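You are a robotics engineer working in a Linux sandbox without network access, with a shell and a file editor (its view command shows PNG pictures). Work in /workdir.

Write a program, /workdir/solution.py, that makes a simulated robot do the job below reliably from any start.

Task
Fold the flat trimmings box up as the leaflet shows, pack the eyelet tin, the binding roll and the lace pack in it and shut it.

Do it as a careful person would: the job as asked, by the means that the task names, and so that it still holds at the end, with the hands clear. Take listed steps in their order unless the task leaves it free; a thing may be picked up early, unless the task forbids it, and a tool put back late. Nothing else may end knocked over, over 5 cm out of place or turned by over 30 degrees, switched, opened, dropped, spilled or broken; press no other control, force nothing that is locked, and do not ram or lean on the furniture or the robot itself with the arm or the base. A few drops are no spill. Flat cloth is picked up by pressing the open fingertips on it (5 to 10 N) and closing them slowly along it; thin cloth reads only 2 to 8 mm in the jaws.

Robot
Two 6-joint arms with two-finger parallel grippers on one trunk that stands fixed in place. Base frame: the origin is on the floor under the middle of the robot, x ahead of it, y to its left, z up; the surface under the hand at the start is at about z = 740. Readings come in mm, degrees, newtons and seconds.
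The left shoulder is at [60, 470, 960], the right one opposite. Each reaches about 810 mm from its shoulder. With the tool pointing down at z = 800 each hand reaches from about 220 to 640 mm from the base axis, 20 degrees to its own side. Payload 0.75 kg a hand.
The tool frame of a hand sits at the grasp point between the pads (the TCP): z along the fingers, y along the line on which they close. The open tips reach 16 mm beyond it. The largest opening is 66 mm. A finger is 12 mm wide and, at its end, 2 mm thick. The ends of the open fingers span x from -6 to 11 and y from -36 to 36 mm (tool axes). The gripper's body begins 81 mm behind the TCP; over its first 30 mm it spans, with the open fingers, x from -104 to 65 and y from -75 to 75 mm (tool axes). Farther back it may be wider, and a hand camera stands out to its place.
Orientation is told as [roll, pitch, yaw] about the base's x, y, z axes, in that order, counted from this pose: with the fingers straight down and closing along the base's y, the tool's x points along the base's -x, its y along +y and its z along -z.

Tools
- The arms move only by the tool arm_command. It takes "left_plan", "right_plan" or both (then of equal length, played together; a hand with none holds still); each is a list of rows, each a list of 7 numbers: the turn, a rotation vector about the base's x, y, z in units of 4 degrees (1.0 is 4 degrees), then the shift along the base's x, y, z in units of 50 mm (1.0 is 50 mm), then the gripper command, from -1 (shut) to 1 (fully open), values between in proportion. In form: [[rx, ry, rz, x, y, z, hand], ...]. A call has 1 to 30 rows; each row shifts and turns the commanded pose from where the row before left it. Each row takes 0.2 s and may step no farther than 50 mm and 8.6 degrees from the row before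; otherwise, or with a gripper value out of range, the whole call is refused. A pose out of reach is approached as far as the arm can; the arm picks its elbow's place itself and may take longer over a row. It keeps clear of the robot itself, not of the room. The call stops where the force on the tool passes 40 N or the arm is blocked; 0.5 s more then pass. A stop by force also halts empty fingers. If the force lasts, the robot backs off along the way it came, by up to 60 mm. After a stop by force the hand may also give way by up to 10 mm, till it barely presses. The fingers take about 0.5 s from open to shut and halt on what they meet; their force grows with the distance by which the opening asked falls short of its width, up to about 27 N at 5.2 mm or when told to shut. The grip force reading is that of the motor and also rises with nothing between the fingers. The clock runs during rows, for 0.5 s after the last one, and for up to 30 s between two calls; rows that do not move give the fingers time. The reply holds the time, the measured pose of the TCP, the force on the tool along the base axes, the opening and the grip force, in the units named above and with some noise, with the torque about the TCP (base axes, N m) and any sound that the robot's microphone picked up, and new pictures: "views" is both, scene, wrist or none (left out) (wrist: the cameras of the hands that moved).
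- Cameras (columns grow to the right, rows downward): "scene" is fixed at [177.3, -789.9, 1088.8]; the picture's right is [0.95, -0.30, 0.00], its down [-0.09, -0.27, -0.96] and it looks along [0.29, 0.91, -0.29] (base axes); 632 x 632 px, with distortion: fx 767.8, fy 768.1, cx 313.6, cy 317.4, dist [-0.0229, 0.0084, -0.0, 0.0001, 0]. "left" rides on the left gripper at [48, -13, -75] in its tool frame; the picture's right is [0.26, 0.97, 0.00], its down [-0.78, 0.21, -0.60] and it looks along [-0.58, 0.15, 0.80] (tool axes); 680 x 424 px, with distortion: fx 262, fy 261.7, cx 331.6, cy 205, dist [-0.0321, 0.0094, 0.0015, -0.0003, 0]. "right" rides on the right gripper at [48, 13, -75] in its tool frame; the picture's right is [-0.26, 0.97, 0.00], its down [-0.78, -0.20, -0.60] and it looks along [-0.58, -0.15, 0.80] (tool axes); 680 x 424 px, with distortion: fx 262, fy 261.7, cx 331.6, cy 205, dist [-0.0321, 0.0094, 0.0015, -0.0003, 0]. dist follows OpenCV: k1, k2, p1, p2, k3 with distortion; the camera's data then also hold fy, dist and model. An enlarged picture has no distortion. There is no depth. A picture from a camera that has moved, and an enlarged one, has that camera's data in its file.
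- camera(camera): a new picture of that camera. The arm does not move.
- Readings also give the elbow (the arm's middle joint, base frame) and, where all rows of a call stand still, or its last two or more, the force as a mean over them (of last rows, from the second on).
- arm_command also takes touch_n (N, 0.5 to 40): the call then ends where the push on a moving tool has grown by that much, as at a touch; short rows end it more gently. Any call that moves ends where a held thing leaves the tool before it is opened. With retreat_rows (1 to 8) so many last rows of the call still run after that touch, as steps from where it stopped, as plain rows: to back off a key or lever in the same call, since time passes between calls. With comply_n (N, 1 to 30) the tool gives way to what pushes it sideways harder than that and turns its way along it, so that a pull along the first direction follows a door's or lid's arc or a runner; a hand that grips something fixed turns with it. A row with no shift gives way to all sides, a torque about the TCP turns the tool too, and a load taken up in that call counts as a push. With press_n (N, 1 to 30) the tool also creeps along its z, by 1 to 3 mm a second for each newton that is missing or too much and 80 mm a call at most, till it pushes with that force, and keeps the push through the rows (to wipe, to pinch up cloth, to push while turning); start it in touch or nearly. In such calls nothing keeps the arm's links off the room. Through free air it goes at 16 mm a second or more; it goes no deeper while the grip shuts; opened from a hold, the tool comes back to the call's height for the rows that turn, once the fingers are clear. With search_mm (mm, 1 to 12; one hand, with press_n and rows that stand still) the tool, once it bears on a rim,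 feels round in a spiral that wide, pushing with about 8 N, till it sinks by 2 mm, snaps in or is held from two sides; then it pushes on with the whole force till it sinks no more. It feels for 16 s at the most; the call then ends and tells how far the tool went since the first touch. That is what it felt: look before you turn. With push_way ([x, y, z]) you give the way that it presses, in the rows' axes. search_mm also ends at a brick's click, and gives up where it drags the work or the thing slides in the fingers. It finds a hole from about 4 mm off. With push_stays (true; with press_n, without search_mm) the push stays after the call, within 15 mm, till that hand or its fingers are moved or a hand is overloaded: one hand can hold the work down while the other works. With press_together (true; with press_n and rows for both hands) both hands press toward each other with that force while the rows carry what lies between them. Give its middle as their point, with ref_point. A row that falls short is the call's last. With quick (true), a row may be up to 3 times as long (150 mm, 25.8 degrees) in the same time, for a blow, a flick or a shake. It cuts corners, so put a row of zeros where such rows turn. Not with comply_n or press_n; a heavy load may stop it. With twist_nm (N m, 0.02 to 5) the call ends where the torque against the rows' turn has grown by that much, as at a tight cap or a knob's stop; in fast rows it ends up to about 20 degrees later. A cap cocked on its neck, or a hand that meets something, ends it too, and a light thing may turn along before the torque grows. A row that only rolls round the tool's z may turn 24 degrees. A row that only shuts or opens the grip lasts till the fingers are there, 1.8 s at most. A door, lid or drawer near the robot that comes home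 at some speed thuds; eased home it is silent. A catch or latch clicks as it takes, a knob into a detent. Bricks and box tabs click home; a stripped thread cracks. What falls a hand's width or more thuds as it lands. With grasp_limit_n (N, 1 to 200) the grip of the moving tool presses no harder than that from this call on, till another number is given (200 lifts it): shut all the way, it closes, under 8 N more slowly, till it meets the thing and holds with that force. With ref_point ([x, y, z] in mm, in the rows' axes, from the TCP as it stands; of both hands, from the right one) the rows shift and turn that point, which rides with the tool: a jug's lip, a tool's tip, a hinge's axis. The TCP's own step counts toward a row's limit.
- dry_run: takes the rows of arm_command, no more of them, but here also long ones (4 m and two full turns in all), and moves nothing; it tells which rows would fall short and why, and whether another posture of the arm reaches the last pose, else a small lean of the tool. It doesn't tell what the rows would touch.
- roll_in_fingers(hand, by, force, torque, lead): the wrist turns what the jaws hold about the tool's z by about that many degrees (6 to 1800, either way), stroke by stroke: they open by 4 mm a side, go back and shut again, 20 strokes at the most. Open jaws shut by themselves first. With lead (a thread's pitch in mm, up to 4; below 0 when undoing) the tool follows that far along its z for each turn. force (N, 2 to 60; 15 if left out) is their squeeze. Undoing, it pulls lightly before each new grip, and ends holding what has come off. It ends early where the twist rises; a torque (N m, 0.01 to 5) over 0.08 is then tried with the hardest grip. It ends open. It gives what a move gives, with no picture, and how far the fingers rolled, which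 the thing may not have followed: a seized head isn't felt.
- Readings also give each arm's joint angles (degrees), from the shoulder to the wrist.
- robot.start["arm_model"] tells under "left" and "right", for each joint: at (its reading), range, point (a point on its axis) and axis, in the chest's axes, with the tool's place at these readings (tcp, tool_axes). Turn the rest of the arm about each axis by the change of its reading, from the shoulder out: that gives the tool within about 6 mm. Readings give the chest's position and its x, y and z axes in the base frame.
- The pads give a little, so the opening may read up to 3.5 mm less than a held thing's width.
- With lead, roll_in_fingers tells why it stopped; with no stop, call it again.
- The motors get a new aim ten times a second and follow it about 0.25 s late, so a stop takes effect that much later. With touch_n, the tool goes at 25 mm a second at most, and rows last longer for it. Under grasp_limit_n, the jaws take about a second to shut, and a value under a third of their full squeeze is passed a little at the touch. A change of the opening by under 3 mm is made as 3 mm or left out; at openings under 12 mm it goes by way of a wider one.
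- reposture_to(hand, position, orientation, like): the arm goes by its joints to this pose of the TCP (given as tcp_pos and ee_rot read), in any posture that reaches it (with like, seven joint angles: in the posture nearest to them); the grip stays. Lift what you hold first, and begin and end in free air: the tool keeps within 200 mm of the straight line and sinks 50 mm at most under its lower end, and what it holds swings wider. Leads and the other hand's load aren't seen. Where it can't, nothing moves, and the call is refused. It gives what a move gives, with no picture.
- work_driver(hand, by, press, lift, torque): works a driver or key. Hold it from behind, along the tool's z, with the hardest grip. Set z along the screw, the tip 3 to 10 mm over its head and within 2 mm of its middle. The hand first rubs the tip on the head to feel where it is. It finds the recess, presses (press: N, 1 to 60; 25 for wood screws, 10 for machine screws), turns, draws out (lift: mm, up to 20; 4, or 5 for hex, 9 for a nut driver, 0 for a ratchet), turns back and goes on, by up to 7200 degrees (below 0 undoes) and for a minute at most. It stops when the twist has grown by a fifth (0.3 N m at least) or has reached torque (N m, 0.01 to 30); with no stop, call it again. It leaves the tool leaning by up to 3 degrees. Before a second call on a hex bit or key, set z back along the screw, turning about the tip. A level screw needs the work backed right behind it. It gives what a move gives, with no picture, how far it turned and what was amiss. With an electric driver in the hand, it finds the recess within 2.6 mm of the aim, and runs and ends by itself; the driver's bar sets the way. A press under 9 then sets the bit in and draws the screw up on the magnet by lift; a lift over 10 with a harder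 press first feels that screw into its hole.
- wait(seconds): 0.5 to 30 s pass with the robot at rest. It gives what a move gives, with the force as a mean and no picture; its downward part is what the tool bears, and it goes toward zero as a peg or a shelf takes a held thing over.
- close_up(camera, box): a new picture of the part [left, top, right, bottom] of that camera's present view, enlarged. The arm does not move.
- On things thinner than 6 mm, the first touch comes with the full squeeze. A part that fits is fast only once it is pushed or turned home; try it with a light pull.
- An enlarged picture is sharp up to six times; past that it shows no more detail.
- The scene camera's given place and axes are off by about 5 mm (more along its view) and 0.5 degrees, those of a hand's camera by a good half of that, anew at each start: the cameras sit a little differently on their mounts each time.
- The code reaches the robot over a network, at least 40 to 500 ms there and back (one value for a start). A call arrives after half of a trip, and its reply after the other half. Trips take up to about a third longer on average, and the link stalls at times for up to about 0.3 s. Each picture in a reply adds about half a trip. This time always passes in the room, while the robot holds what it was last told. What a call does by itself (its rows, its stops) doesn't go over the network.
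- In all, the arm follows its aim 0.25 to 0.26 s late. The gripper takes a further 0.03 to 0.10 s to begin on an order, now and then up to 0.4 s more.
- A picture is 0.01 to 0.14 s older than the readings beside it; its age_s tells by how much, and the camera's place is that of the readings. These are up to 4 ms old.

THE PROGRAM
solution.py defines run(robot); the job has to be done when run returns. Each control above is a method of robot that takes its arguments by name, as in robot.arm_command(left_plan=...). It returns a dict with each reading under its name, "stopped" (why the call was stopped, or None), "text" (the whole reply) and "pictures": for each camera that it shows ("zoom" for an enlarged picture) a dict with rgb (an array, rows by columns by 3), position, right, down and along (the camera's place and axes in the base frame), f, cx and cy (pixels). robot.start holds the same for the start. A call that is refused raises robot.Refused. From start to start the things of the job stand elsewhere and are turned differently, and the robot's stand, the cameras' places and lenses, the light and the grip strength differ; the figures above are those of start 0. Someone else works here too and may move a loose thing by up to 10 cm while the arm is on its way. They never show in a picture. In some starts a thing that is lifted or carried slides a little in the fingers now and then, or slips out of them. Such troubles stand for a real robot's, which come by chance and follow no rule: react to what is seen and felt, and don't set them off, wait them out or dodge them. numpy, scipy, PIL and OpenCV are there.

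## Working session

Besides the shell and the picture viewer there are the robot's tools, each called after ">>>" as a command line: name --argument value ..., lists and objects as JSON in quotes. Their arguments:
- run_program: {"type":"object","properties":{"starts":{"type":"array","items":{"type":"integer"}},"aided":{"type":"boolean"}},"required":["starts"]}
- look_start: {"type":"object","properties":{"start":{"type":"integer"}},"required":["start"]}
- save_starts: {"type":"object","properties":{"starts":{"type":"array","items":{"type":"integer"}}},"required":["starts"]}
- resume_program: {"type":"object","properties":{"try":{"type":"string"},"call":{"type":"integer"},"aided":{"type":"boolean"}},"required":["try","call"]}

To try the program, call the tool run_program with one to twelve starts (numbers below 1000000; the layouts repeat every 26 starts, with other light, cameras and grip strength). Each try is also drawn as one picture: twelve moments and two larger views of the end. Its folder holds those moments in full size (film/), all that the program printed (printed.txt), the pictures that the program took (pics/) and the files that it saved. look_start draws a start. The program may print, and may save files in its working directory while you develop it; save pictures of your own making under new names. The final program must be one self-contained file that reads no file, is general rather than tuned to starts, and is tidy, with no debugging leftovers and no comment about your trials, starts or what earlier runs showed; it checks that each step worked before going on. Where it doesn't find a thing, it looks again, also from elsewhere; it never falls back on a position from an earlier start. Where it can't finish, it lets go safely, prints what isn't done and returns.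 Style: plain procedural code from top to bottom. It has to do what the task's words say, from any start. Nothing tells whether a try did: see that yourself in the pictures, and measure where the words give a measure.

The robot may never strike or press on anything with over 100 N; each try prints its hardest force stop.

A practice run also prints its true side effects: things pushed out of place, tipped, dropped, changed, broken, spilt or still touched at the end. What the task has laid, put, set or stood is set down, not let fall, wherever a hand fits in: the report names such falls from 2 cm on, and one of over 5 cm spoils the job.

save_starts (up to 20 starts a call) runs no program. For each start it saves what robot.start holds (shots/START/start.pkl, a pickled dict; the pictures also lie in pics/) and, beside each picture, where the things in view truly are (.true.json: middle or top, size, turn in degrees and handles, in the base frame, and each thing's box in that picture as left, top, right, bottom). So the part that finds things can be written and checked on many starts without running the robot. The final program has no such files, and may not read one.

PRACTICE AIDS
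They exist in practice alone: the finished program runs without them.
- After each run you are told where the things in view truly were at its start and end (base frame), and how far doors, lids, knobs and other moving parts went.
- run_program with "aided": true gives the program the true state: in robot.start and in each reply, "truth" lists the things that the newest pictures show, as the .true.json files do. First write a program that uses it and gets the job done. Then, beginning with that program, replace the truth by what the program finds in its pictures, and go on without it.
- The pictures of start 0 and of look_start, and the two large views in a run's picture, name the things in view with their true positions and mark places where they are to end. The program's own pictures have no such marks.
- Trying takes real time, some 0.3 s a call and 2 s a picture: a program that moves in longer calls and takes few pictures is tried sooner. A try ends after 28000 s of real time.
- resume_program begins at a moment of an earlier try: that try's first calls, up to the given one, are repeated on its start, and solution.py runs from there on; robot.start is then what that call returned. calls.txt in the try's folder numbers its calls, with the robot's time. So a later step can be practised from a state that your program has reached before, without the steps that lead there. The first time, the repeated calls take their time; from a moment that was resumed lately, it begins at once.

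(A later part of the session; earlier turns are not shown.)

```bash
cd /workdir/dev; cat p4_look.py; cat p9_dev.py
```

```text
# ---------------------------------------------------------------- the table and the things

PACK, TIN, ROLL = "lace pack", "eyelet tin", "binding roll"
THING_HEIGHT = 17
WIDTH = {PACK: 28, TIN: 51, ROLL: 50}
PACK_LENGTH = 90
COLOURED_AREA = {PACK: 2400, TIN: 1650, ROLL: 1900}


def find_table(views):
    """The x of the table's front edge and the y of its right and left ends."""
    x, y = np.arange(140, 640, 2.0), np.arange(-680, 680, 2.0)
    maps = np.array([table_map(view, np.where(view.light < 0.25, np.nan, view.light), x, y, outside=np.nan) for view in views])

    def sharpest(maps, places, low, high):
        steps = np.ma.masked_invalid(maps[..., 4:] - maps[..., :-4])
        rise = abs(np.ma.median(np.ma.median(steps, axis=0), axis=0).filled(0))
        return places[2:-2][np.argmax(ndimage.uniform_filter1d(rise, 3) * (places[2:-2] > low) * (places[2:-2] < high))]

    front = sharpest(maps[:, abs(y) < 330], x, 170, 400)
    top = maps[:, :, x > front].transpose(0, 2, 1)
    return front, sharpest(top, y, -660, -260), sharpest(top, y, 260, 660)


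def coloured(view, name):
    if name == PACK:
        return (view.warmth > 0.7) & (view.green > 0.26)
    if name == ROLL:
        return (view.warmth > 0.35) & (view.green < -0.16)
    return (view.warmth < -0.3) & (view.light > 0.3)


def sight(view, name, base=0, least=0.75):
    """Where a thing that stands at this height over the table shows in a view: x, y and the turn of its long axis."""
    cell = 1.5
    x, y = np.arange(S.front, 800, cell), np.arange(*S.ends, cell)
    layer, footprint = coloured(view, name).astype(np.float32), True
    for z in [THING_HEIGHT] if name == TIN else [0, THING_HEIGHT]:
        patch = cv2.morphologyEx((table_map(view, layer, x, y, TABLE + base + z) > 0.5).astype(np.uint8), cv2.MORPH_CLOSE, disc(7))
        outlines = cv2.findContours(patch, cv2.RETR_EXTERNAL, cv2.CHAIN_APPROX_SIMPLE)[0]
        if not outlines:
            return None
        footprint = footprint & cv2.fillConvexPoly(0 * patch, cv2.convexHull(max(outlines, key=cv2.contourArea)), 1)
    points = np.argwhere(footprint)[:, ::-1] * cell + [x[0], y[0]]
    S.ratio = len(points) * cell**2 / COLOURED_AREA[name]  #dev
    if not least < len(points) * cell**2 / COLOURED_AREA[name] < 1.35:
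        return None
    return np.r_[points.mean(0), azimuth(np.linalg.eigh(np.cov(points.T))[1][:, 1])]


def locate(views, name, **options):
    """The sighting of a thing that agrees best with the others, or None."""
    sightings = [found for view in views if (found := sight(view, name, **options)) is not None]
    return min(sightings, key=lambda a: sum(norm(a[:2] - b[:2]) for b in sightings), default=None)


# ---------------------------------------------------------------- looking

CAMERAS = (*HANDS, "scene")
SURVEYS = [(105, 35, 400, 0), (150, 20, 360, 70), (80, 25, 400, 30)]  # azimuth, zenith angle, distance, spin
CALIBRATION_VIEWS = [(40, 200, 180, 12, 400, 90), (0, 0, 170, 10, 340, 0), (0, 40, 180, 25, 300, -90), (0, 0, 90, 20, 300, 140),
                     (-20, 60, -120, 30, 280, 90), (0, 0, 200, 35, 330, 90), (0, 0, 70, 45, 300, 60), (0, 0, 70, 45, 300, -60)]


def aimed(h, target, az, zenith, distance, spin):
    """Tip and tool axes with which the hand's camera, so far from the target, sees it just past the fingers."""
    e = rz(az * SIDE[h])[:, 0]
    R = grip(e, zenith, rz(-90 * SIDE[h]) @ -e) @ rz(spin * SIDE[h]) @ ry(14)
    return target + distance * swing(e, 90 - zenith) + R @ (TIP - [48, -13 * SIDE[h], -75]), R


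def park(h, survey=0):
    """Takes the hand up to where its camera overlooks the box."""
    points = box_points()
    target = np.clip((points.min(0) + points.max(0)) / 2, [380, -60, TABLE], [480, 60, TABLE + 40])
    p, R = aimed(h, target + [0, 25 * SIDE[h], 0], *SURVEYS[survey])
    if h not in S.idle or norm(p - S.goal[h][0]) > 40 or norm(turn_between(R, S.goal[h][1])) > 5:
        travel(h, p, R, 66, height=930)
    S.idle.add(h)


def overview(survey=0):
    for h in HANDS:
        park(h, survey)
    return [full_view(camera) for camera in CAMERAS]


def find_blank():
    """Finds the blank, and from many views of it how far the joints and cameras are off their readings."""
    for survey in range(len(SURVEYS)):
        views = overview(survey)
        S.est["box"] = search_blank(views)
        S.mirror = 1 if abs(S.est["box"][2]) < 90 else -1
        for h in HANDS:
            for x, y, *view in CALIBRATION_VIEWS:
                p, R = aimed(h, np.array([440 + x, (60 + y) * SIDE[h] + at(0, 57)[1] / 2, TABLE]), *view)
                if room(h, p, R, 66) > -3:
                    travel(h, p, R, 66, height=860)
                    views.append(full_view(h))
            park(h)
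        corners = {h: find_tip_corners(h, views) for h in HANDS}
        S.est = refine(views, S.est, CALIBRATION, (50, 40, 30, 20, 12, 7, 4, 3, 3),
                       lambda est: np.ravel([own_picture(h, est, TIP_CORNERS) - corners[h] for h in HANDS]) / 0.7)
        for h in HANDS:
            S.goal[h] = [*pose(h), ZERO]
        report("blank", views)  #dev
        if agreement(views, S.est)[0] > 0.72:
            return views
    raise Trouble("the blank was not found")


def fit_views(views, folds, guesses=()):
    """Takes over the fit to these views if it is a good one."""
    def doubtful(est):
        return [name for name in FOLDS if name not in S.fixed and (found := agreement(views, est, [name]))[0] < 0.25 and found[1] > 25]

    est = fit_box(views, S.est, folds, guesses)
    if doubts := doubtful(est):
        note("doubts", doubts)  #dev
        est = max(est, fit_box(views, est, doubts), key=lambda trial: agreement(views, trial)[0])
    if good := agreement(views, est)[0] > 0.55:
        S.est = est
    report(f"see {folds} {good}", views, est)  #dev
    return good


def see(*folds, guesses=()):
    """Looks at the box, also from elsewhere if need be, and brings its estimate up to date; the named folds have moved."""
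    for h in HANDS:
        park(h)
    S.views = [close_view(camera, box_points(), 40) for camera in CAMERAS]
    if fit_views(S.views, folds, guesses):
        return
    for survey in (1, 2, 0):
        S.views = overview(survey)
        if fit_views(S.views, folds, guesses):
            return
    raise Trouble("the box can't be made out")


def note_things(views):
    """Takes over the places of those things that the views show, and tells which they are."""
    seen = {name: found for name in WIDTH if (found := locate(views, name)) is not None}
    S.things.update(seen)
    return seen


def find_thing(name):
    """Looks for a thing from all sides of the box and then over both ends of the table."""
    for survey in range(len(SURVEYS)):
        if name in note_things(overview(survey)):
            return
    for x, y in ((420, 300), (540, 240), (340, 380)):
        for h in HANDS:
            travel(h, *aimed(h, np.array([x, y * SIDE[h], TABLE]), 170, 20, 340, 0), 66, height=930)
            if name in note_things([full_view(h)]):
                return
    raise Trouble(f"the {name} was not found")
# ---------------------------------------------------------------- development only
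np.set_printoptions(precision=1, suppress=True, linewidth=250)
S.calls = 0; S.truth = {}; S.verbose = 0; S.keep = 0; S.stage = 0; LAST = 9; RESUME = None; VERBOSE = 0
def plain(x):
    if isinstance(x, (float, np.floating)): return round(float(x), 1)
    if isinstance(x, np.ndarray): return str(x.round(1)) if x.ndim < 2 else 'R'
    if isinstance(x, (list, tuple)): return '(' + ' '.join(str(plain(y)) for y in x) + ')'
    if isinstance(x, dict): return ' '.join(f'{k}:{plain(v)}' for k, v in x.items())
    return x
def note(*a): print(S.calls, *[plain(x) for x in a], file=open('log.txt', 'a'))
def took(reply):
    if 'truth' in reply and reply.get('pictures'):
        for t in reply['truth']: S.truth[t['name']] = dict(t, call=S.calls)
def save(force=False):
    if S.keep or force:
        state = {k: v for k, v in vars(S).items() if k not in ('robot', 'views')}
        state['reply'] = {k: v for k, v in S.reply.items() if k != 'pictures'}
        state['lens'] = {c: SimpleNamespace(**{**vars(l), 'picture': {**l.picture, 'rgb': np.zeros((*l.picture['rgb'].shape[:2], 0))}}) for c, l in S.lens.items()}
        pickle.dump(state, open('state%d.pkl' % S.calls, 'wb'))
def begin(robot):
    took(robot.start); S.verbose = VERBOSE
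    if RESUME:
        vars(S).update(pickle.load(open(RESUME, 'rb'))); S.verbose = VERBOSE
        if 'left_tcp_pos' in robot.start: S.reply = robot.start
    return S.stage
def true_name(name):
    for s, which in WHICH.items():
        if name.startswith(which): return 'flat trimmings box ' + ('left ' if s * S.mirror < 0 else 'right ') + name[len(which):].replace('wing', 'lid wing')
    return 'flat trimmings box ' + name.replace('flap', 'lid flap')
def true_est():
    b = S.truth['flat trimmings box']; e = {'box': np.array([*b['centre'][:2], b['yaw']])}
    for n in FOLDS: e[n] = np.array([S.truth.get(true_name(n), {}).get('now', 0.0)])
    return e
def short(n): return ''.join(w[0] for w in n.split()) if n not in ('flap', 'far wing', 'near wing') else {'flap': 'fl', 'far wing': 'fwg', 'near wing': 'nwg'}[n]
def report(tag, views, est=None):
    est = est or S.est; t = true_est() if S.truth else None
    d = est['box'] - t['box'] if t else ZERO; d = np.r_[d[:2], wrap(d[2])]
    note(tag, 'agree %.2f' % agreement(views, est)[0], est['box'], d if t else '', ' '.join(
        '%s=%.0f' % (short(n), est[n][0]) + ('/%.0f' % t[n][0] if t and abs(t[n][0] - est[n][0]) > 2.5 else '')
        for n in FOLDS if n not in S.fixed and (abs(est[n][0]) > 2.5 or t and abs(t[n][0]) > 2.5)))
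    if tag == 'blank': note({k: est[k] for k in CALIBRATION if k != 'box'})
    pickle.dump(([(v.camera, v.picture) for v in views], est, S.truth), open('views%d.pkl' % S.calls, 'wb')) if tag != 'blank' else None
    save(True)
def trace(h, *a):
    if S.verbose:
        if S.verbose > 1: call('camera', camera='scene'); save()
        p, R = pose(h); g = opening(h); e = true_est() if S.verbose > 1 else None
        note(h[0], *a, in_box(p + R[:, 1] * g / 2), in_box(p - R[:, 1] * g / 2) if g > 1 else '', 'err', in_box(p) - in_box(S.goal[h][0]), 'g', g,
             ' '.join('%s=%.0f' % (short(n), e[n][0]) for n in FOLDS if abs(e[n][0] - angle(n)) > 2.5) if e else '', e['box'] if e else '')
```

```bash
cd /workdir/dev; cat p5_fold.py
```

```text
# ---------------------------------------------------------------- holding and shifting the box

def lid_hand():
    return HANDS[S.mirror < 0]


def front_hand():
    return HANDS[S.mirror > 0]


def holding_pose(h, p, roll=90):
    R = reaching(h, p, roll * SIDE[h])
    return p + corner_rise(R) * UP, R


def hold(h, u, v, roll=90, force=20):
    """Presses the shut fingertips on a spot of card that lies on the table."""
    p, R = holding_pose(h, at(u, v, CARD), roll)
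    travel(h, p + 25 * UP, R, 0)
    move(h, (p,), pushing(-force * UP), step=6)


def lift_off(*hands):
    go({h: [(pose(h)[0], None, None, ZERO), (pose(h)[0] + 25 * UP,)] for h in hands}, step=8)


def pinch_wall(h, p, R, force=0):
    """Takes an upright wall between the fingers and pushes it down with that force."""
    travel(h, p + 45 * UP, R, 30)
    settle(h)
    move(h, (p,), step=8)
    move(h, fingers(0), STAY, STAY, pushing(-force * UP), grasp_limit_n=200)
    if not 1 < opening(h) < 13:
        raise Trouble("the wall was missed")


def release_wall(h):
    move(h, (pose(h)[0], None, None, ZERO), fingers(26), STAY, (pose(h)[0] + 50 * UP,), step=12)


def hold_for(h, spots, options, poses):
    """Holds the box down with the other hand so that this one has room for its poses, and tells the option chosen."""
    def score(option, spot):
        holder = holding_pose(OTHER[h], at(*spot[:2], CARD), spot[2])
        other = balls(OTHER[h], *holder, 0)
        return min(room(OTHER[h], *holder, other=other + 999), *[room(h, *x, other=other) for x in poses(*option)])

    option, spot = choose([(option, spot) for option in options for spot in spots], score)
    note("hold_for", option, spot)  #dev
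    hold(OTHER[h], *spot)
    return option


def station(x, y):
    """A place of the box where it lies turned so that each hand reaches its own end well."""
    return np.array([x, y * S.mirror, 90 - 60 * S.mirror])


def stations():
    """The places for raising the sides, for the ears and the front, for the lid's flaps and for packing."""
    return [station(max(405, S.front + 112), -15), station(405, -15), station(max(489, S.front + 210), -82), station(420, -25)]


def shift_to(place):
    shift = place - S.est["box"]
    return np.r_[shift[:2], wrap(shift[2])]


def lies_at(place):
    shift = shift_to(place)
    return abs(shift[0]) < 9 and abs(shift[1]) < 14 and abs(shift[2]) < 4


def carried(p, shift):
    """Where a point of the box comes to when the box is shifted and turned."""
    return at(0, 0) + np.r_[shift[:2], 0] + rz(shift[2]) @ (p - at(0, 0))


def drag_blank(place):
    """Slides the flat blank to a place with a fingertip of each hand."""
    shift, lid, front = shift_to(place), lid_hand(), front_hand()

    def score(lid_spot, front_spot):
        worst = 99
        for t in (0, 0.5, 1):
            a, b = holding_pose(lid, carried(at(*lid_spot, CARD), t * shift)), holding_pose(front, carried(at(*front_spot, CARD), t * shift))
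            worst = min(worst, room(lid, *a, other=balls(front, *b, 0)), room(front, *b, other=balls(lid, *a, 0)),
                        (min(a[0][0], b[0][0]) - S.front - 15) / 3)
        return worst

    spots = dict(zip((lid, front), choose([((u, v), (w, -100)) for u, v in ((60, 150), (60, 200), (20, 170), (100, 180), (113, 90))
                                           for w in (0, 40, -40, 70)], score)))
    for h in spots:
        hold(h, *spots[h], force=13)
    start = {h: pose(h)[0] for h in HANDS}
    count = int(max(norm(carried(start[h], shift) - start[h]) for h in HANDS) / 12) + 1
    push = {h: 3 * unit(carried(start[h], shift / 10) - start[h]) for h in HANDS}
    for k in range(1, count + 6):
        aim = {h: carried(start[h], shift * min(k / count, 1)) for h in HANDS}
        go({h: [(aim[h], holding_pose(h, aim[h])[1], 0, push[h] - 13 * UP)] for h in HANDS}, step=6)
        lag = {h: (aim[h] - pose(h)[0]) * [1, 1, 0] for h in HANDS}
        line = unit(aim["left"] - aim["right"])
        stretch = (lag["left"] - lag["right"]) @ line / 2 * line
        if k >= count and max(norm(lag[h] - SIDE[h] * stretch) for h in HANDS) < 3:
            break
        for h in HANDS:
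            force = (push[h] + 0.6 * np.linalg.solve(softness(h), lag[h] - SIDE[h] * stretch)) * [1, 1, 0]
            push[h] = force * min(1, 8 / norm(force))
    lift_off(*HANDS)
    S.est["box"] = S.est["box"] + shift


def slide_by_wall(place):
    """Slides the box to a place by its front wall or, till that is made, by its far side."""
    shift = shift_to(place)
    if "front wall" in S.fixed:
        h, p, e, t = front_hand(), at(0, -65.7, 25), way(0, -1), way(-1, 0)
    else:
        h, p, e, t = lid_hand(), at(91.5, 10, 20), way(1, 0), way(0, 1)
    R, = choose([(grip(e, 0, t, along, flip),) for along in (20, 25, 15, 30, 10) for flip in (1, -1)],
                lambda R: min(room(h, p, R, 30), room(h, carried(p, shift), rz(shift[2]) @ R, 30)), 6)
    pinch_wall(h, p, R)
    p, count = np.r_[pose(h)[0][:2], p[2]], int(max(norm(shift[:2]) / 15, abs(shift[2]) / 5)) + 1
    move(h, *[(carried(p, shift * t), rz(shift[2] * t) @ R) for t in np.linspace(0, 1, count + 1)], step=10, swivel=3)
    settle(h)
    S.est["box"] = S.est["box"] + shift
    release_wall(h)


# ---------------------------------------------------------------- folding

def hinge_of(name, aside=0):
    """A point on the hinge of a panel that lies flat, the panel's outward direction and that of its hinge."""
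    panel = PANELS[name]
    along = abs(panel.out[[1, 0, 2]])
    return at(*(panel.hinge + aside * along)[:2]), way(*panel.out), way(*along)


def lift_edge(h, hinge, e, t, along, flip, width, tilt):
    """Starts a crease: one fingertip stands behind it while the other takes the panel's edge and rolls it up."""
    inset = 8
    gap = min(width + inset + 7, 65)

    def about(c, lean, span, asked=None):
        R = grip(e, lean, t, along, flip)
        return between(c, R, -e, span), R, asked

    c = hinge - inset * e + (CARD + 6 * sin(along)) * UP
    high = c + (gap * sin(7) - CARD) * UP
    travel(h, *about(high + 22 * UP, 7, gap, gap))
    move(h, about(high + 5 * UP, 7, gap), step=5)
    settle(h)
    move(h, about(high, 7, gap), pushing(-10 * UP), STAY, STAY, step=3)
    table = finger(h, e)[2]
    move(h, about(c, 2.6, gap), about(c, -2, gap), pushing(-22 * UP), STAY, swivel=2.5)
    c = finger(h, -e)
    level = -2 + np.degrees((finger(h, e)[2] - table) / gap)
    move(h, about(c, level, gap), STAY, swivel=2.5)
    move(h, *[about(c + 0.6 * max(0, d - 7) * e, level + 0.04 * d, gap - min(d, 7 + 0.6 * (d - 7)), gap - d) for d in (3.5, 7, 10.5, 14)],
         STAY, STAY)
    move(h, fingers(0), STAY, STAY, grasp_limit_n=12)
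    c, behind = finger(h, -e), np.clip(opening(h) - width, 0, 15)
    note("lift", h, along, flip, "table", table - TABLE - 6 * sin(along), "level", level, "edge", (finger(h, e) - hinge) @ e - width, "behind", opening(h) - width)  #dev
    gaps = []  #dev
    for lean in np.linspace(0, -tilt, 7)[1:]:
        move(h, about(c, lean, behind * cos(lean) + np.sqrt(width**2 - (behind * sin(lean)) ** 2)), swivel=3)
        gaps.append(opening(h))  #dev
        if opening(h) < width - 10:
            break
    note("gaps", gaps)  #dev
    c, gap = finger(h, -e), opening(h) + 8
    move(h, about(c, lean, gap, gap), pushing(ZERO), about(c + 15 * UP, lean, gap), grasp_limit_n=200)


def start_crease(name, aside, hands):
    hinge, e, t = hinge_of(name, aside)
    width = PANELS[name].width
    options = [(h, s, along, flip) for along in (0, 10, 20, 25, 30) for h in hands for s in (1, -1) for flip in (1, -1)]
    h, s, along, flip = choose(options, lambda h, s, along, flip: min(
        room(h, hinge + 15 * e + z * UP, grip(e, lean, s * t, along, flip), width + 15) for lean, z in ((7, 28), (0, 3), (-36, 16))))
    lift_edge(h, hinge, e, s * t, along, flip, width, 36)
    S.est = folded(S.est, {name: 16})


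def bend_over(name, aside, h, spots, top):
    """Gets a fingertip under a raised panel and bends it over to the angle top, from where it springs back."""
    hinge, e, t = hinge_of(name, aside)
    width, gap = PANELS[name].width, 30

    def sweep(a, R):
        n, corner = swing(e, a + 90), 6 * abs(R[2, 0])
        radius = width - np.interp(a, [0, 30, 60], [6, 7, 11])
        return between(hinge + radius * swing(e, a) + CARD / 2 * (UP - n) + corner * abs(n[2]) * UP, R, e, gap), R, n

    def low(r, z, R):
        return between(hinge + (width + r) * e + (z + 6 * abs(R[2, 0])) * UP, R, e, gap)

    def poses(s, along, flip):
        R = grip(e, 24, s * t, along, flip)
        return [(low(25, 5, R), R, gap)] + [(*sweep(a, R)[:2], gap) for a in (10, 90, top)]

    s, along, flip = hold_for(h, spots, [(s, along, flip) for along in (0, 10, 20, 25, 30, 35) for s in (1, -1) for flip in (1, -1)], poses)
    R, first = grip(e, 24, s * t, along, flip), max(8, angle(name) - 22)
    if first > 12:
        travel(h, sweep(first, R)[0] - 40 * R[:, 2], R, gap)
        move(h, sweep(first, R)[:2], step=8)
    else:
        travel(h, low(25, 14, R), R, gap, height=810)
        move(h, (low(19, 5, R),), step=3)
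        glide(h, low(7, 3, R))
        glide(h, low(-5, 3, R))
    push = crank(h, lambda a: sweep(a, R), [first, *[a for a in (18, 30, 45, 60, 75, 90, 105, 118, 130, 140, 150) if first < a < top - 6], top - 5])
    for force in np.arange(push, 19, 1.5):
        p, _, n = sweep(top + 2, R)
        move(h, (p, R, None, force * n), STAY)
        d = finger(h, e) - hinge - (CARD / 2 + 6 * abs(R[2, 0] * n[2])) * UP
        reached = azimuth([d @ e, d[2]]) + np.degrees(CARD / 2 / norm([d @ e, d[2]]))
        if reached > top:
            break
    note("bent", name, push, force, reached)  #dev
    call("wait", seconds=3)
    rest = 0.62 * (top - 7)
    move(h, *[(*sweep(a, R)[:2], None, ZERO) for a in np.linspace(top - 15, rest - 16, 5)], (sweep(rest - 16, R)[0] + 40 * UP,), step=8)
    S.est = folded(S.est, {name: rest})
    park(h)
    lift_off(OTHER[h])


def fold_ear(s, end):
    """Swings an ear round behind its wall with the shut fingertips, while the other hand holds the box."""
    name, top = WHICH[s] + ("back ear" if end > 0 else "front ear"), 149
    h, out, inward = lid_hand() if end > 0 else front_hand(), way(0, end), way(-s, 0)
    first = min(angle(name), 60) - 16

    def sweep(a, R):
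        n = cos(a) * inward - sin(a) * out
        overhang = max(0, 0.15 + 0.25 * abs(R[:, 1] @ n) - R[:, 2] @ n)
        standoff = CARD / 2 + 6 * abs(R[:, 0] @ n) + 2 * abs(R[:, 1] @ n) + 22 * overhang
        return at(91.5 * s, 65.7 * end, 15) + (38 if end > 0 else 44) * (cos(a) * out + sin(a) * inward) - standoff * n, R, n

    def poses(along, lean, flip):
        R = grip(out, lean, -inward, along, flip)
        return [(sweep(first, R)[0] - 40 * R[:, 2], R)] + [sweep(a, R)[:2] for a in (first, 0, 45, 90, 120, top)]

    options = [(along, lean, flip) for along in (20, 14, -20, -25, -30, -35) for lean in (15, 5, 25, 35) for flip in (1, -1)]
    if end > 0:
        along, lean, flip = hold_for(h, [(-10, -45, 90), (20, -45, 90)], options, poses)
    else:
        def score(option, holder):
            pinch = at(91.5 * s, 36, 20), grip(way(s, 0), 0, way(0, 1), *holder)
            other = balls(OTHER[h], *pinch, 3)
            return min(room(OTHER[h], *pinch, 30, other + 999), *[room(h, *x, other=other) for x in poses(*option)])

        holders = [(along, flip) for along in ((0, 10, 20) if s == NEAR else (15, 25)) for flip in (1, -1)]
        (along, lean, flip), holder = choose([(option, holder) for option in options for holder in holders], score, 2)
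        note("ear", along, lean, flip, holder)  #dev
        pinch_wall(OTHER[h], at(91.5 * s, 36, 20), grip(way(s, 0), 0, way(0, 1), *holder), 6)
        S.est["box"] = S.est["box"] + np.r_[way(in_box(pose(OTHER[h])[0])[0] - 91.5 * s, 0)[:2], 0]
    R = grip(out, lean, -inward, along, flip)
    travel(h, sweep(first, R)[0] - 40 * R[:, 2], R, 0)
    move(h, sweep(first, R)[:2], step=8)
    crank(h, lambda a: sweep(a, R), [*np.arange(first + 14, top - 5, 14), top, top], 0.3, 0.003, 4)
    call("wait", seconds=3)
    move(h, *[(*sweep(a, R)[:2], None, ZERO) for a in (120, 95, 70)], (sweep(70, R)[0] - 45 * R[:, 2],), step=8)
    S.est = folded(S.est, {name: 86})
    park(h)
    lift_off(OTHER[h]) if end > 0 else release_wall(OTHER[h])


def start_wall_top():
    hinge, e, t = hinge_of("wall top", 14)
    lift_edge(front_hand(), hinge, e, -t, 20, 1, PANELS["wall top"].width + PANELS["inner wall"].width, 40)
    S.est = folded(S.est, {"wall top": 13})


# Angles of front wall, wall top and inner wall; how far from the edge the upper finger bears; lean; opening; push down.
FRONT_ROLL = [(0, 45, 4, 15, 45, 0, 0), (15, 62, 6, 13, 42, 0, 0), (45, 65, 6, 12, 40, 10, 0), (65, 70, 8, 12, 38, 30, 0),
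              (72, 98, 10, 12, 35, 48, 1), (88, 88, 10, 12, 35, 46, 1), (89, 92, 35, 11, 25, 44, 1), (89, 92, 52, 8, 10, 42, 1),
              (89, 92, 62, 3, 0, 42, 1)]
FRONT = ("front wall", "wall top", "inner wall")


def roll_front():
    """Rolls the front wall over the ears and pinches the inner wall home till its tabs click."""
    h, e, t, along = front_hand(), way(0, -1), way(-1, 0), 25

    def rolled(front, top, inner, inset, lean, gap, push):
        total, R = front + top + inner, grip(e, lean, t, along)
        n = -swing(e, total + 90)
        edge = at(0, -69, CARD / 2) + 43.1 * swing(e, front) + 6.7 * swing(e, front + top) + 41.2 * swing(e, total)
        c = (edge - inset * swing(e, max(total, 112 - lean)) + 1.8 * n + 2 * np.clip((200 - total) / 60, 0, 1) * e
             + 6 * sin(along) * max(n[2], 0) * UP)
        return between(c, R, -e, gap), R, gap, -push * UP

    now = [max(angle(name), 0) for name in FRONT]
    later = [row for row in FRONT_ROLL if sum(row[:3]) > sum(now) + 15]
    rows = [(*now, 7, *later[0][4:6], 0)] + [(*row[:2], max(row[2], now[2] - 20), *row[3:]) for row in later]
    hold(OTHER[h], 0, 35)
    p, R, gap, _ = rolled(*rows[0])
    travel(h, p + 14 * e + 15 * UP, R, gap, height=810)
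    move(h, (p + 9 * e,), step=6)
    follow(h, [rolled(*keyframe(rows, k)) for k in np.arange(0, len(rows) - 0.4, 0.5)])
    move(h, (at(0, -65.7, 9), grip(e, 0, t, along), 42, ZERO))
    for _ in range(5):
        move(h, fingers(0), *[STAY] * 7)
        if opening(h) < 10:
            break
    clicks = S.clicks
    note("pinched", opening(h), clicks)  #dev
    for _ in range(5):
        move(h, fingers(opening(h) + 4), STAY, fingers(0), STAY, STAY, STAY)
        note("again", opening(h), S.clicks, in_box(pose(h)[0]))  #dev
        if S.clicks:
            break
    move(h, fingers(30), STAY, (pose(h)[0] + 60 * UP,), step=10)
    if opening(h) and S.clicks:
        R = grip(t, 20, -e)
        travel(h, at(0, -65.7, 62), R, 0, height=800)
        settle(h)
        move(h, (at(0, -65.7, 46),), pushing(-22 * UP), STAY, STAY, step=5)
        lift_off(h)
    S.est = folded(S.est, dict(zip(FRONT, (89, 88, 92))))
    park(h)
    lift_off(OTHER[h])


def lid_point(back, lid, r, out=0):
    """A point so far along the lid and so far out from it, at these angles of back wall and lid."""
    e = way(0, 1)
    return at(0, 69, CARD / 2) + 43.1 * swing(e, back) + r * swing(e, back + lid) + out * swing(e, back + lid - 90)


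def sideways_options(alongs):
    return [(s, along, flip) for along in alongs for s in (1, -1) for flip in (1, -1)]


def raise_back():
    """Lifts the lid by its flap to start the back wall's crease, then pushes it upright from behind."""
    h, e = lid_hand(), way(0, 1)

    def by_flap(back, s, along, flip):
        lean = 12 - back / 2
        return lid_point(back, min(back, 8), 128.1) + 14 * swing(e, 90 - lean), grip(e, lean, way(s, 0), along, flip)

    def from_behind(back, s, along, flip):
        lid = min(angle("lid") + (back - angle("back wall")) / 2, 10)
        inset = np.interp(back, [20, 60, 90], [26, 18, 10])
        return lid_point(back, lid, 128.1, 1.5) - inset * swing(e, max(67, back + lid)), grip(e, 45, way(s, 0), along, flip)

    hold(OTHER[h], 0, -30, force=18)
    if angle("back wall") < 14:
        option = choose(sideways_options((0, 10, 20)), lambda *x: min(room(h, *by_flap(back, *x), 34) for back in (0, 20, 40, 58)), 6)
        p, R = by_flap(0, *option)
        travel(h, p - 45 * R[:, 2], R, 34)
        move(h, (p,), step=8)
        move(h, fingers(0), STAY, STAY)
        if opening(h) < 1:
            raise Trouble("the flap was missed")
        move(h, *[(*by_flap(back, *option), None, 1.5 * swing(e, back)) for back in (5, 10, 20, 30, 40, 50, 58)], step=12)
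        move(h, *[(*by_flap(back, *option), None, ZERO) for back in (40, 27)], step=12)
        p, R = by_flap(27, *option)
        move(h, fingers(40), STAY, (p - 45 * R[:, 2],), step=12)
        S.est = folded(S.est, {"back wall": 20})
    else:
        first = angle("back wall")
        option = choose(sideways_options((0, 10, 20, 25)), lambda *x: min(room(h, *from_behind(back, *x)) for back in (first, 65, 90)), 6)
        p, R = from_behind(first, *option)
        travel(h, p + 35 * e, R, 0)
        move(h, (p,), *[from_behind(back, *option) for back in np.linspace(first, 92, 6)[1:]], STAY, STAY, step=8)
        move(h, *[from_behind(back, *option) for back in (80, 65, 50)], (from_behind(50, *option)[0] + 35 * e,), step=12)
        S.est = folded(S.est, {"back wall": 42})
    park(h)
    lift_off(OTHER[h])


# Angles of back wall and lid; how far along the lid the upper finger bears; lean.
LID_SWING = [(70, 6, 100, 45), (85, 10, 70, 45), (90, 18, 50, 45), (90, 35, 50, 42), (90, 52, 56, 34), (90, 66, 58, 30)]


def shut_lid():
    """Brings the lid over with one hand, then tucks the flap in and presses the lid down with the other."""
    h, front, e = lid_hand(), front_hand(), way(0, 1)

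    def round_corner(back, lid, r, lean, s, along, flip):
        R, total = grip(e, lean, way(s, 0), along, flip), back + lid
        c = (lid_point(back, lid, 128.1, 1.5) - (128.1 - r) * swing(e, max(67, total)) + 6 * sin(along) * max(-cos(total), 0) * UP
             + 2 * np.clip((135 - total) / 45, 0, 1) * swing(e, total - 90))
        return between(c, R, -e, 65), R, 65

    now = angle("back wall"), angle("lid")
    rows = [(*now, 105, 45)] + [(back, max(lid, now[1]), *rest) for back, lid, *rest in LID_SWING if back > now[0] + 3 or lid > now[1] + 8]
    R, = choose([(grip(way(-1, 0), lean, -e, along, flip),) for along in (50, 45) for lean in (0, 10, 20) for flip in (1, -1)],
                lambda R: room(front, at(0, -60, 50), R))
    p = at(0, -60, 46 + corner_rise(R))
    travel(front, p + 15 * UP, R, 0)
    settle(front)
    move(front, (p,), pushing(-15 * UP), step=5)
    option = choose([(1, 20, -1)] + sideways_options((0, 10, 20, 25)), lambda *x: min(room(h, *round_corner(*row, *x)) for row in rows), 6)
    p, R, gap = round_corner(*rows[0], *option)
    travel(h, p + 35 * swing(e, sum(now) - 90), R, gap, height=880)
    move(h, (p,), step=8)
    for k in range(1, len(rows)):
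        move(h, *[round_corner(*keyframe(rows, x), *option) for x in (k - 0.5, k)], step=8)
        settle(h, 1)
        trace(h, rows[k])  #dev
    move(h, pushing(-2 * UP))
    move(front, (pose(front)[0], None, None, ZERO), (pose(front)[0] + way(0, -50, 30),), step=8)
    S.est = folded(S.est, {"back wall": 90, "lid": 62})
    travel(front, *aimed(front, at(0, -20, 60), 170, 45, 280, 0), 66, height=860)
    if not fit_views([close_view(camera, box_points(), 25) for camera in (front, "scene")], ("lid", "flap")) or angle("lid") < 45:
        raise Trouble("the lid has not come over")
    tuck_flap(front)
    move(h, (S.goal[h][0] + way(0, 40, 40), None, None, ZERO), step=8)
    call("wait", seconds=3)
    move(front, pushing(ZERO), (pose(front)[0] + 50 * UP,), step=4)
    S.est = folded(S.est, {"back wall": 88, "lid": 92, "flap": 87})


def tuck_flap(h):
    """Cups the lid's front edge: the lower finger swings the flap in, the upper one takes the lid down and stays on it."""
    e, t, back, first = way(0, 1), way(-1, 0), angle("back wall"), angle("lid")
    along, gap = 20, 27
    R = grip(-e, 45, t, along)

    def cupped(lid, flap, r):
        total = back + lid + flap
        return between(lid_point(back, lid, 128.1) + r * swing(e, total) + 2.5 * swing(e, total - 90), R, -e, gap), R, swing(e, total + 90)

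    p, _, n = cupped(first, angle("flap"), 24)
    travel(h, p - 25 * n, R, gap + 12, height=850)
    move(h, (p - 6 * n,), step=6)
    settle(h)
    push = crank(h, lambda flap: cupped(first, flap, np.interp(flap, [60, 105], [24, 21])), [*np.arange(angle("flap") + 8, 104, 12), 108], 0.5, 0.03, 6)
    lowest = 168 - back
    for lid in np.linspace(first, lowest, 5)[1:]:
        p, _, n = cupped(lid, 108, 21)
        move(h, (p, R, gap, push * n - 1.5 * UP), step=4)
        trace(h, "down", lid)  #dev
    c = finger(h, e)
    for lean, gap in ((35, 36), (20, 44), (3, 46)):
        R = grip(-e, lean, t, along)
        move(h, (between(c, R, e, gap), R, gap, -2 * UP), swivel=4)
        trace(h, "off flap", lean)  #dev
    for z in np.linspace(c[2] - TABLE, 48, 4)[1:]:
        move(h, (between(np.r_[c[:2], TABLE + z], R, e, gap),), step=4)
        trace(h, "press", z)  #dev
    move(h, pushing(-6 * UP), STAY, STAY)
    trace(h, "pressed")  #dev
```

```bash
cd /workdir/dev; cat p6_pack.py p7_run.py; cat off.py lg.sh
```

```text
# ---------------------------------------------------------------- moving the things

def outline_of(name, place):
    """Spheres (x, y, z, radius) that hold a thing at a place (x, y, turn)."""
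    spread = np.linspace(-1, 1, 5) * (PACK_LENGTH - WIDTH[PACK] + 8) / 2 if name == PACK else [0]
    return np.array([(*(place[:2] + s * rz(place[2])[:2, 0]), TABLE + 8, WIDTH[name] / 2 + (name == PACK)) for s in spread])


def others_than(name):
    return np.concatenate([outline_of(other, S.things[other]) for other in S.things if other != name] + [[[0, 0, 0, 0]]])


def is_inside(p):
    u, v, _ = in_box(np.r_[p[:2], TABLE])
    return abs(u) < 88 and abs(v) < 66


def plan_grasp(name, target, closings):
    """The score of the best way to take a thing to a target, where the fingers are to close along one of those azimuths.

    Returned with it are the hand, its tip and axes at the thing, its opening and its turn on the way."""
    place = S.things[name]
    h = "left" if (place[1] + target[1]) > 0 else "right"
    obstacles = np.r_[np.c_[box_points(), np.full(len(box_points()), 2)], others_than(name)]
    obstacles = obstacles[obstacles[:, 2] > TABLE + 6]

    def tip(xy, R, gap):
        z = 3.5 + corner_rise(R) + abs(R[2, 1]) * gap / 2
        return np.r_[xy[:2] + R[:2, 2] * (10 - z), TABLE + CARD * is_inside(xy) + z]

    def grasp(along, lean, flip, start, end):
        e = rz(start)[:, 0]
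        R, skew = grip(e, lean, np.cross(UP, e), along, flip), abs(cos(start - place[2])) if name == PACK else 0
        gap = min(66, WIDTH[name] + (10 if is_inside(place) else 20) + 25 * skew)
        return tip(place, R, gap), R, gap, wrap(end - start)

    def score(*option):
        p, R, gap, swivel = grasp(*option)
        last = tip(target, rz(swivel) @ R, gap)
        worst = min(room(h, last + 55 * UP, rz(swivel) @ R), room(h, p + 30 * UP, R))
        if worst > -3:
            path = [(p + (last - p) * t + 30 * UP, rz(swivel * t) @ R) for t in np.linspace(0, 1, 6)]
            jump = abs(np.diff([joints_for(h, *x)[5] for x in path])).max()
            worst = min(worst, 90 - jump, *[room(h, *x) for x in path[1:-1]], apart(balls(h, p, R, gap), obstacles) + 2,
                        apart(balls(h, last, rz(swivel) @ R, WIDTH[name] + 7), obstacles) + 6)
        return worst

    if name == PACK:
        options = [(along, lean, flip, place[2] + side + skew, end) for along in (0, 10, 20, 30, 38) for lean in (0, 8, -8, 14, -14)
                   for skew in (0, 12, -12, 24, -24) for side in (90, -90) for flip in (1, -1) for end in closings]
        options.sort(key=lambda x: x[0] + 3 * abs(x[1]) + 200 * abs(cos(x[3] - place[2])))
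    else:
        options = [(along, 0, flip, end + swivel, end) for along in (0, 10, 20, 30, 38) for swivel in sorted(range(-150, 151, 15), key=abs)
                   for flip in (1, -1) for end in closings]
    option = choose(options, score, 3)
    return score(*option), h, *grasp(*option)


def pick_up(name, target, closings):
    """Takes a thing, after a last look at it from just above; tells the hand and its turn to the target."""
    for _ in range(4):
        _, h, p, R, gap, swivel = plan_grasp(name, target, closings)
        travel(h, p - 75 * R[:, 2], R, 66, height=850)
        before, found = S.things[name], sight(full_view(h), name, CARD * is_inside(p))
        note("hover", name, before, found, S.truth.get(name, {}).get("centre"))  #dev
        if found is None:
            find_thing(name)
            continue
        S.things[name] = found
        if norm(found[:2] - before[:2]) < 10 and (name != PACK or abs(sin(found[2] - before[2])) < 0.12):
            break
    else:
        raise Trouble(f"the {name} doesn't stay put")
    p = p + np.r_[found[:2] - before[:2], 0]
    move(h, (p + 22 * UP, R, gap), step=15)
    settle(h)
    glide(h, p)
    if pose(h)[0][2] > p[2] + 5:
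        raise Trouble(f"a finger has come down on the {name}")
    S.held = h
    move(h, fingers(0), STAY, STAY, STAY, grasp_limit_n=16)
    note("took", name, opening(h), pose(h)[0] - p)  #dev
    if abs(opening(h) - WIDTH[name] + 1) > 5:
        raise Trouble(f"the {name} was missed")
    return h, swivel


def bring(name, target, closings):
    """Carries a thing to a target, low over the table and round the lid, and sets it down."""
    h, swivel = pick_up(name, target, closings)
    place, (p, R, _) = S.things[name], S.goal[h]
    height, offset = p[2] - CARD * is_inside(place), (p - np.r_[place[:2], 0]) * [1, 1, 0]
    stops = [(place, 28), (target, 28)]
    if is_inside(target):
        (u, v, _), (u_end, v_end, _) = in_box(np.r_[place[:2], 0]), in_box(np.r_[target[:2], 0])
        entry = at(u_end, -140) if v < -100 else at(180, v_end)
        outside = [(place, 28), *[(at(max(u, 180), v), 28)] * int(v > 60), (entry, 28), (entry, 55), (target, 55)]
        stops = stops if is_inside(place) else outside
    lengths = np.cumsum([1e-6] + [norm(a[0][:2] - b[0][:2]) for a, b in zip(stops, stops[1:])])
    turned = np.clip(lengths / lengths[max(1, len(stops) - 3)], 0, 1) * (lengths > 1e-5)
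    path = [(np.r_[xy[:2], height + lift] + rz(swivel * t) @ offset, rz(swivel * t) @ R) for (xy, lift), t in zip(stops, turned)]
    move(h, path[0], step=6)
    if len(path) > 2:
        move(h, *path[1:-1], step=15)
        settle(h)
    move(h, path[-1], step=15)
    settle(h)
    down = np.r_[path[-1][0][:2], height + CARD * is_inside(target)]
    move(h, (down + 12 * UP,), step=6)
    glide(h, down)
    move(h, pushing(-2 * UP), STAY)
    note("set", name, opening(h), pose(h)[0] - down)  #dev
    if abs(opening(h) - WIDTH[name]) > 8:
        raise Trouble(f"the {name} has slipped out")
    S.held, S.things[name] = None, np.r_[target[:2], place[2] + swivel]
    move(h, fingers(WIDTH[name] + 7), STAY, pushing(ZERO), (pose(h)[0] + 60 * UP,), step=8, grasp_limit_n=200)


def work_area(places):
    """Points of the table that the box covers at these places and on the way to them."""
    flat = np.concatenate(list(COVER.values()))
    points, box = [], S.est["box"]
    for place in places:
        if "front wall" in S.fixed or place[1] * S.mirror < -20:
            flat = flat[flat[:, 1] > -90]
        shift = np.r_[place[:2] - box[:2], wrap(place[2] - box[2])]
        points += [flat @ box_axes(box + shift * t).T + [*(box + shift * t)[:2], TABLE] for t in np.linspace(0.15, 1, 4)]
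        box = place
    return np.concatenate(points)


def put_aside(name, area):
    """Sets a thing on the nearest free spot of its side of the table, within easy reach."""
    place = S.things[name]
    h, blocked = "left" if place[1] > 0 else "right", np.r_[area, box_points()]

    def cost(spot):
        outline = outline_of(name, spot)
        margin = min(outline[:, 0].min() - S.front, outline[:, 1].min() - S.ends[0], S.ends[1] - outline[:, 1].max()) - outline[0, 3]
        shortfall = max(0, 52 - apart(outline, blocked), 35 - apart(outline, others_than(name)), 2 * (20 - margin))
        return 30 * shortfall + norm(spot[:2] - place[:2]) + max(0, spot[0] - 480)

    spots = [np.array([x, y * SIDE[h], turn]) for x in range(330, 561, 15) for y in range(200, 451, 15) for turn in ([0, 45 * SIDE[h], -45 * SIDE[h]] if name == PACK else [0])]
    spot = min(spots, key=cost)
    note("aside", name, place, spot, cost(spot))  #dev
    bring(name, spot, [spot[2] + 90, spot[2] - 90] if name == PACK else range(-180, 180, 45))
    find_thing(name)


def slot(name):
    """A thing's place in the box: the pack lies along the wall on the right, the tin and the roll beside it."""
    if name == PACK:
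        return at(0, -20 if S.mirror > 0 else 30)
    return at(36 if name == TIN else -36, 26 if S.mirror > 0 else -20)


def is_packed(name):
    place = S.things[name]
    askew = name == PACK and abs(rz(place[2])[:, 0] @ way(0, 1)) > 0.3
    return norm(place[:2] - slot(name)[:2]) < 13 and not askew


def pack(name):
    closing = azimuth(way(0, 1) if name == PACK else way(1, 0))
    if plan_grasp(name, slot(name), [closing, closing + 180])[0] < -1 and not is_inside(S.things[name]):
        put_aside(name, box_points())
    bring(name, slot(name), [closing, closing + 180])
# ---------------------------------------------------------------- the job

def let_go():
    """After trouble: sets down what is held, opens the fingers a little and draws both hands back."""
    for h in sorted(HANDS, key=lambda h: norm(S.goal[h][2])):
        for _ in range(3):
            try:
                p, R = pose(h)
                if S.held == h and opening(h) > 15:
                    move(h, (p, R, None, ZERO), (np.r_[p[:2], TABLE + 4 + CARD * is_inside(p) + corner_rise(R)],), step=5)
                    p = pose(h)[0]
                S.held = None if S.held == h else S.held
                if h not in S.idle:
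                    gap = min(66, opening(h) + 10) if opening(h) > 1 else 0
                    move(h, (p, R, None, ZERO), fingers(gap), STAY, (p - 30 * R[:, 2] + 25 * UP,), step=8, grasp_limit_n=200)
                    park(h)
                break
            except Trouble:
                S.held = None


def repeat(what, done, step, look, tries=4):
    """Does a step and looks at the outcome, again and again till it is done."""
    for _ in range(tries):
        if done():
            return
        try:
            note("==", what)  #dev
            step()
        except Trouble as trouble:
            print(f"{what}: {trouble}")
            note("TROUBLE", trouble)  #dev
            let_go()
        look()
    if not done():
        raise Trouble(f"could not {what}")


def move_box(index, mover):
    """Brings the box to one of its stations, having cleared the table for this and the later ones."""
    place = stations()[index]
    if lies_at(place):
        return
    note_things(overview())
    area = work_area(stations()[index:])
    for name in WIDTH:
        repeat(f"put the {name} aside", lambda: apart(outline_of(name, S.things[name]), area) > (35 if index == 0 else 20),
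               lambda: put_aside(name, area), see)
    repeat("move the box", lambda: lies_at(place), lambda: mover(place), see)


def fold_up(name, least, top, asides, hands, spots):
    """Folds a panel up from the table till it stays at the least angle; the first of the hands bends it over."""
    tops = [top]

    def step():
        if angle(name) < 10:
            start_crease(name, asides[0], hands)
        else:
            if angle(name) > least - 20:
                tops.append(min(tops[-1] + 8, 170))
            bend_over(name, asides[1], hands[0], spots, tops[-1])

    repeat(f"fold the {name} up", lambda: angle(name) > least, step, lambda: see(*beyond(name)), tries=7)


def fold_sides_and_ears():
    if min(angle("near side"), angle("far side")) < 78:
        move_box(0, drag_blank if max(angle("near side"), angle("far side")) < 78 else slide_by_wall)
    fold_up("near side", 78, 147, (-48, -34), [front_hand()], [(10, 25, 90), (10, 25, 0), (30, 45, 90)])
    fold_up("far side", 78, 147, (25, 17), [lid_hand()], [(-10, -45, 90), (-30, -45, 90)])
    move_box(1, slide_by_wall)
    for s, end, name in ((NEAR, 1, "near back ear"), (FAR, 1, "far back ear"), (FAR, -1, "far front ear"), (NEAR, -1, "near front ear")):
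        repeat(f"fold the {name} in", lambda: angle(name) > 74, lambda: fold_ear(s, end), lambda: see(name))


def lock_front():
    def step():
        fold_sides_and_ears()
        start_wall_top() if sum(angle(name) for name in FRONT) < 9 else roll_front()

    guesses = [dict(zip(FRONT, angles)) for angles in ((0, 0, 0), (0, 14, 0), (10, 30, 0), (30, 45, 0), (50, 55, 10), (52, 58, 44), (89, 88, 92))]
    repeat("lock the front wall", lambda: angle("front wall") > 82 and sum(angle(name) for name in FRONT) > 250,
           step, lambda: see(guesses=guesses), tries=8)
    S.est = folded(S.est, {"front wall": 89, "wall top": 88, "inner wall": 92, "near front ear": 90, "far front ear": 90})
    S.fixed = {*FRONT, "near front ear", "far front ear"}


def fold_lid():
    move_box(2, slide_by_wall)
    lid, front = lid_hand(), front_hand()
    fold_up("near wing", 88, 161, (0, 0), [front, lid], [(30, 200, 0), (30, 200, 90), (50, 210, 90)])
    fold_up("far wing", 88, 161, (15, 15), [lid, front], [(-15, 150, 0), (-15, 150, 90), (-30, 130, 90)])
    fold_up("flap", 50, 113, (20, 20), [lid, front], [(0, 155, 90), (0, 135, 90), (0, 155, 0)])
    move_box(3, slide_by_wall)
    repeat("raise the back wall", lambda: angle("back wall") > 33, raise_back, lambda: see("back wall", "lid"), tries=5)


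def pack_things():
    def look(name):
        see()
        if name not in note_things(S.views):
            find_thing(name)

    note_things(overview())
    for _ in range(3):
        for name in WIDTH:
            repeat(f"pack the {name}", lambda: is_packed(name), lambda: pack(name), lambda: look(name), tries=5)
    if not all(is_packed(name) for name in WIDTH):
        raise Trouble("the things don't stay in their places")


def shut_box():
    guesses = [{"back wall": back, "lid": lid, "flap": flap} for back, lid, flap in
               ((42, 0, 60), (48, 15, 60), (50, 35, 65), (55, 50, 70), (70, 65, 70), (88, 92, 87))]
    repeat("shut the lid", lambda: angle("back wall") > 82 and angle("back wall") + angle("lid") > 176,
           shut_lid, lambda: see("back wall", "lid", "flap", guesses=guesses))


def find_everything():
    for camera in CAMERAS:
        learn_camera(camera, S.robot.start["pictures"][camera])
    for h in HANDS:
        command_joints(h, read_joints(h))
    views = find_blank()
    S.front, *S.ends = find_table(views)
    note_things(views)
    note("table", S.front, S.ends, S.things)  #dev
    for name in WIDTH:
        if name not in S.things:
            find_thing(name)


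def run(robot):
    vars(S).update(robot=robot, reply=robot.start, clicks=0, mirror=1, held=None, lens={}, things={}, fixed=set(), lost=set(),
                   idle=set(HANDS), command={}, goal={}, bias={}, gap=dict.fromkeys(HANDS, 66))
    S.est = {"box": np.array([440.0, -57, 0]), **{name: np.zeros(1) for name in FOLDS},
             **{h + " joints": np.zeros(6) for h in HANDS}, **{camera + " camera": np.zeros(6) for camera in CAMERAS}}
    steps = [("finding the blank and the things", find_everything), ("the sides and ears", fold_sides_and_ears),
             ("the front wall", lock_front), ("the lid and back wall", fold_lid), ("packing", pack_things), ("shutting", shut_box)]
    first = begin(robot)  #dev
    for index, (_, step) in enumerate(steps):
        if not first <= index <= LAST: continue  #dev
        S.stage = index  #dev
        try:
            step()
        except Trouble as trouble:
            let_go()
            print(f"Stopped: {trouble}. Not done: {', '.join(what for what, _ in steps[index:])}.")
            note("GAVE UP", trouble)  #dev
            return
    print("The box is folded, packed and shut.")
exec(''.join(open(f).read() for f in ('p1_core.py','p2_box.py','p3_vision.py','p4_look.py','p9_dev.py')))
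import json
from PIL import Image
def note(*a): print(*a)
def fresh(i):
    st=pickle.load(open(f'../shots/{i}/start.pkl','rb')); S.reply=st; S.lens={}; S.mirror=1
    S.est={'box': np.array([440., 0, 0]), **{n: np.zeros(1) for n in FOLDS}, **{h + ' joints': np.zeros(6) for h in HANDS}, **{c+' camera':np.zeros(6) for c in (*HANDS,'scene')}}
    for c in (*HANDS,'scene'): learn_camera(c,st['pictures'][c])
    return st
def draw(view,est):
    im=cv2.resize(view.picture['rgb'],None,fx=2,fy=2,interpolation=cv2.INTER_CUBIC); e=match_edges(view,est,3)
    if e:
        for xy,c,f,m in zip(e.xy,e.cut,e.found,e.miss): cv2.circle(im,tuple(int(v*16+4) for v in xy),12,(255,0,0) if not f or abs(m)>1.8 else (0,255,255) if c else (0,255,0),-1,cv2.LINE_AA,3)
    return im
def show(ims,cols,w,out='/tmp/m.png'):
    ims=[cv2.resize(m,(w,int(m.shape[0]*w/m.shape[1])),interpolation=cv2.INTER_AREA) for m in ims]; rows=[ims[i:i+cols] for i in range(0,len(ims),cols)]
    W=np.zeros((sum(max(m.shape[0] for m in r) for r in rows),w*cols,3),np.uint8); y=0
    for r in rows:
        for i,m in enumerate(r): W[y:y+m.shape[0],i*w:i*w+w]=m
        y+=max(m.shape[0] for m in r)
    Image.fromarray(W).save(out)
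cd /workdir; date; cat $(ls -d runs/* | tail -1)/log.txt | sed 's/array//g;s/np.float64//g;s/[lr]fe=[-0-9]* //g;s/[lr]be=[-0-9]* //g;s/[lr]s=[-0-9]* //g;s/fw=[-0-9]* //;s/wt=[-0-9]* //;s/iw=[-0-9]* //' | cut -c1-220
```

```bash
cd /workdir; ls; ls runs | head -20; ls runs/001*/ runs/001*/pics; ls runs/002*/pics runs/003*/pics
```

```text
dev
pics
runs
shots
solution.py
start0
tmp
002_start0
004_start2
005_start15
006_start15
007_start15
008_start15
009_start1
009_start15
010_start15
011_start15
012_start15
013_start15
014_start15
015_start15
016_start15
017_start15
018_start15
019_start15
020_start15
021_start15
runs/002_start0/pics:
000_left.json
000_left.png
000_right.json
000_right.png
000_scene.json
000_scene.png
001_zoom.json
001_zoom.png
002_zoom.json
002_zoom.png
003_zoom.json
003_zoom.png
004_zoom.json
004_zoom.png
005_zoom.json
005_zoom.png
006_zoom.json
006_zoom.png
007_zoom.json
007_zoom.png
008_zoom.json
008_zoom.png
010_zoom.json
010_zoom.png
011_zoom.json
011_zoom.png
012_zoom.json
012_zoom.png
013_zoom.json
013_zoom.pngls: cannot access 'runs/001*/': No such file or directory
ls: cannot access 'runs/001*/pics': No such file or directory
ls: cannot access 'runs/003*/pics': No such file or directory
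```

View /workdir/start0/pics/000_scene.png

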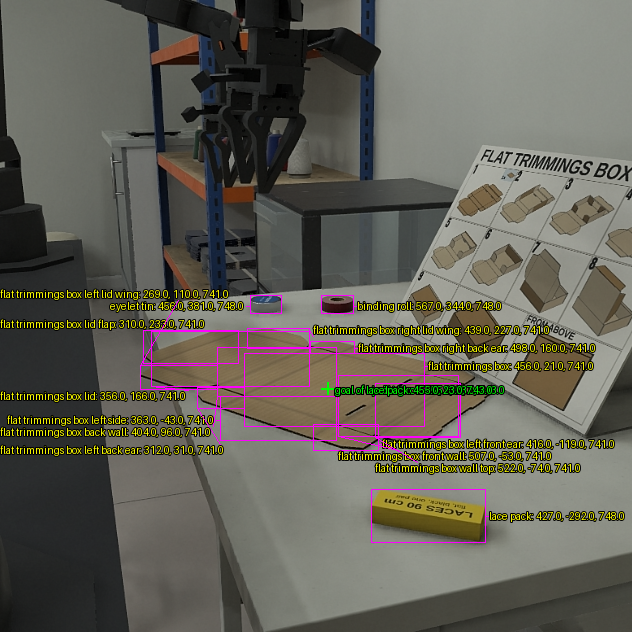

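```bash
cd /workdir; python3 -c "
from PIL import Image
import glob
fs=sorted(glob.glob('runs/002_start0/pics/*zoom.png'))
for f in fs: print(f, Image.open(f).size)
"; ls tmp pics | head -40
```

```text
runs/002_start0/pics/001_zoom.png (632, 632)
runs/002_start0/pics/002_zoom.png (632, 632)
runs/002_start0/pics/003_zoom.png (632, 632)
runs/002_start0/pics/004_zoom.png (632, 632)
runs/002_start0/pics/005_zoom.png (632, 632)
runs/002_start0/pics/006_zoom.png (632, 632)
runs/002_start0/pics/007_zoom.png (632, 632)
runs/002_start0/pics/008_zoom.png (632, 632)
runs/002_start0/pics/010_zoom.png (632, 632)
runs/002_start0/pics/011_zoom.png (632, 632)
runs/002_start0/pics/012_zoom.png (680, 423)
runs/002_start0/pics/013_zoom.png (680, 423)
pics:

tmp:
a.png
b.png
sc.png
```

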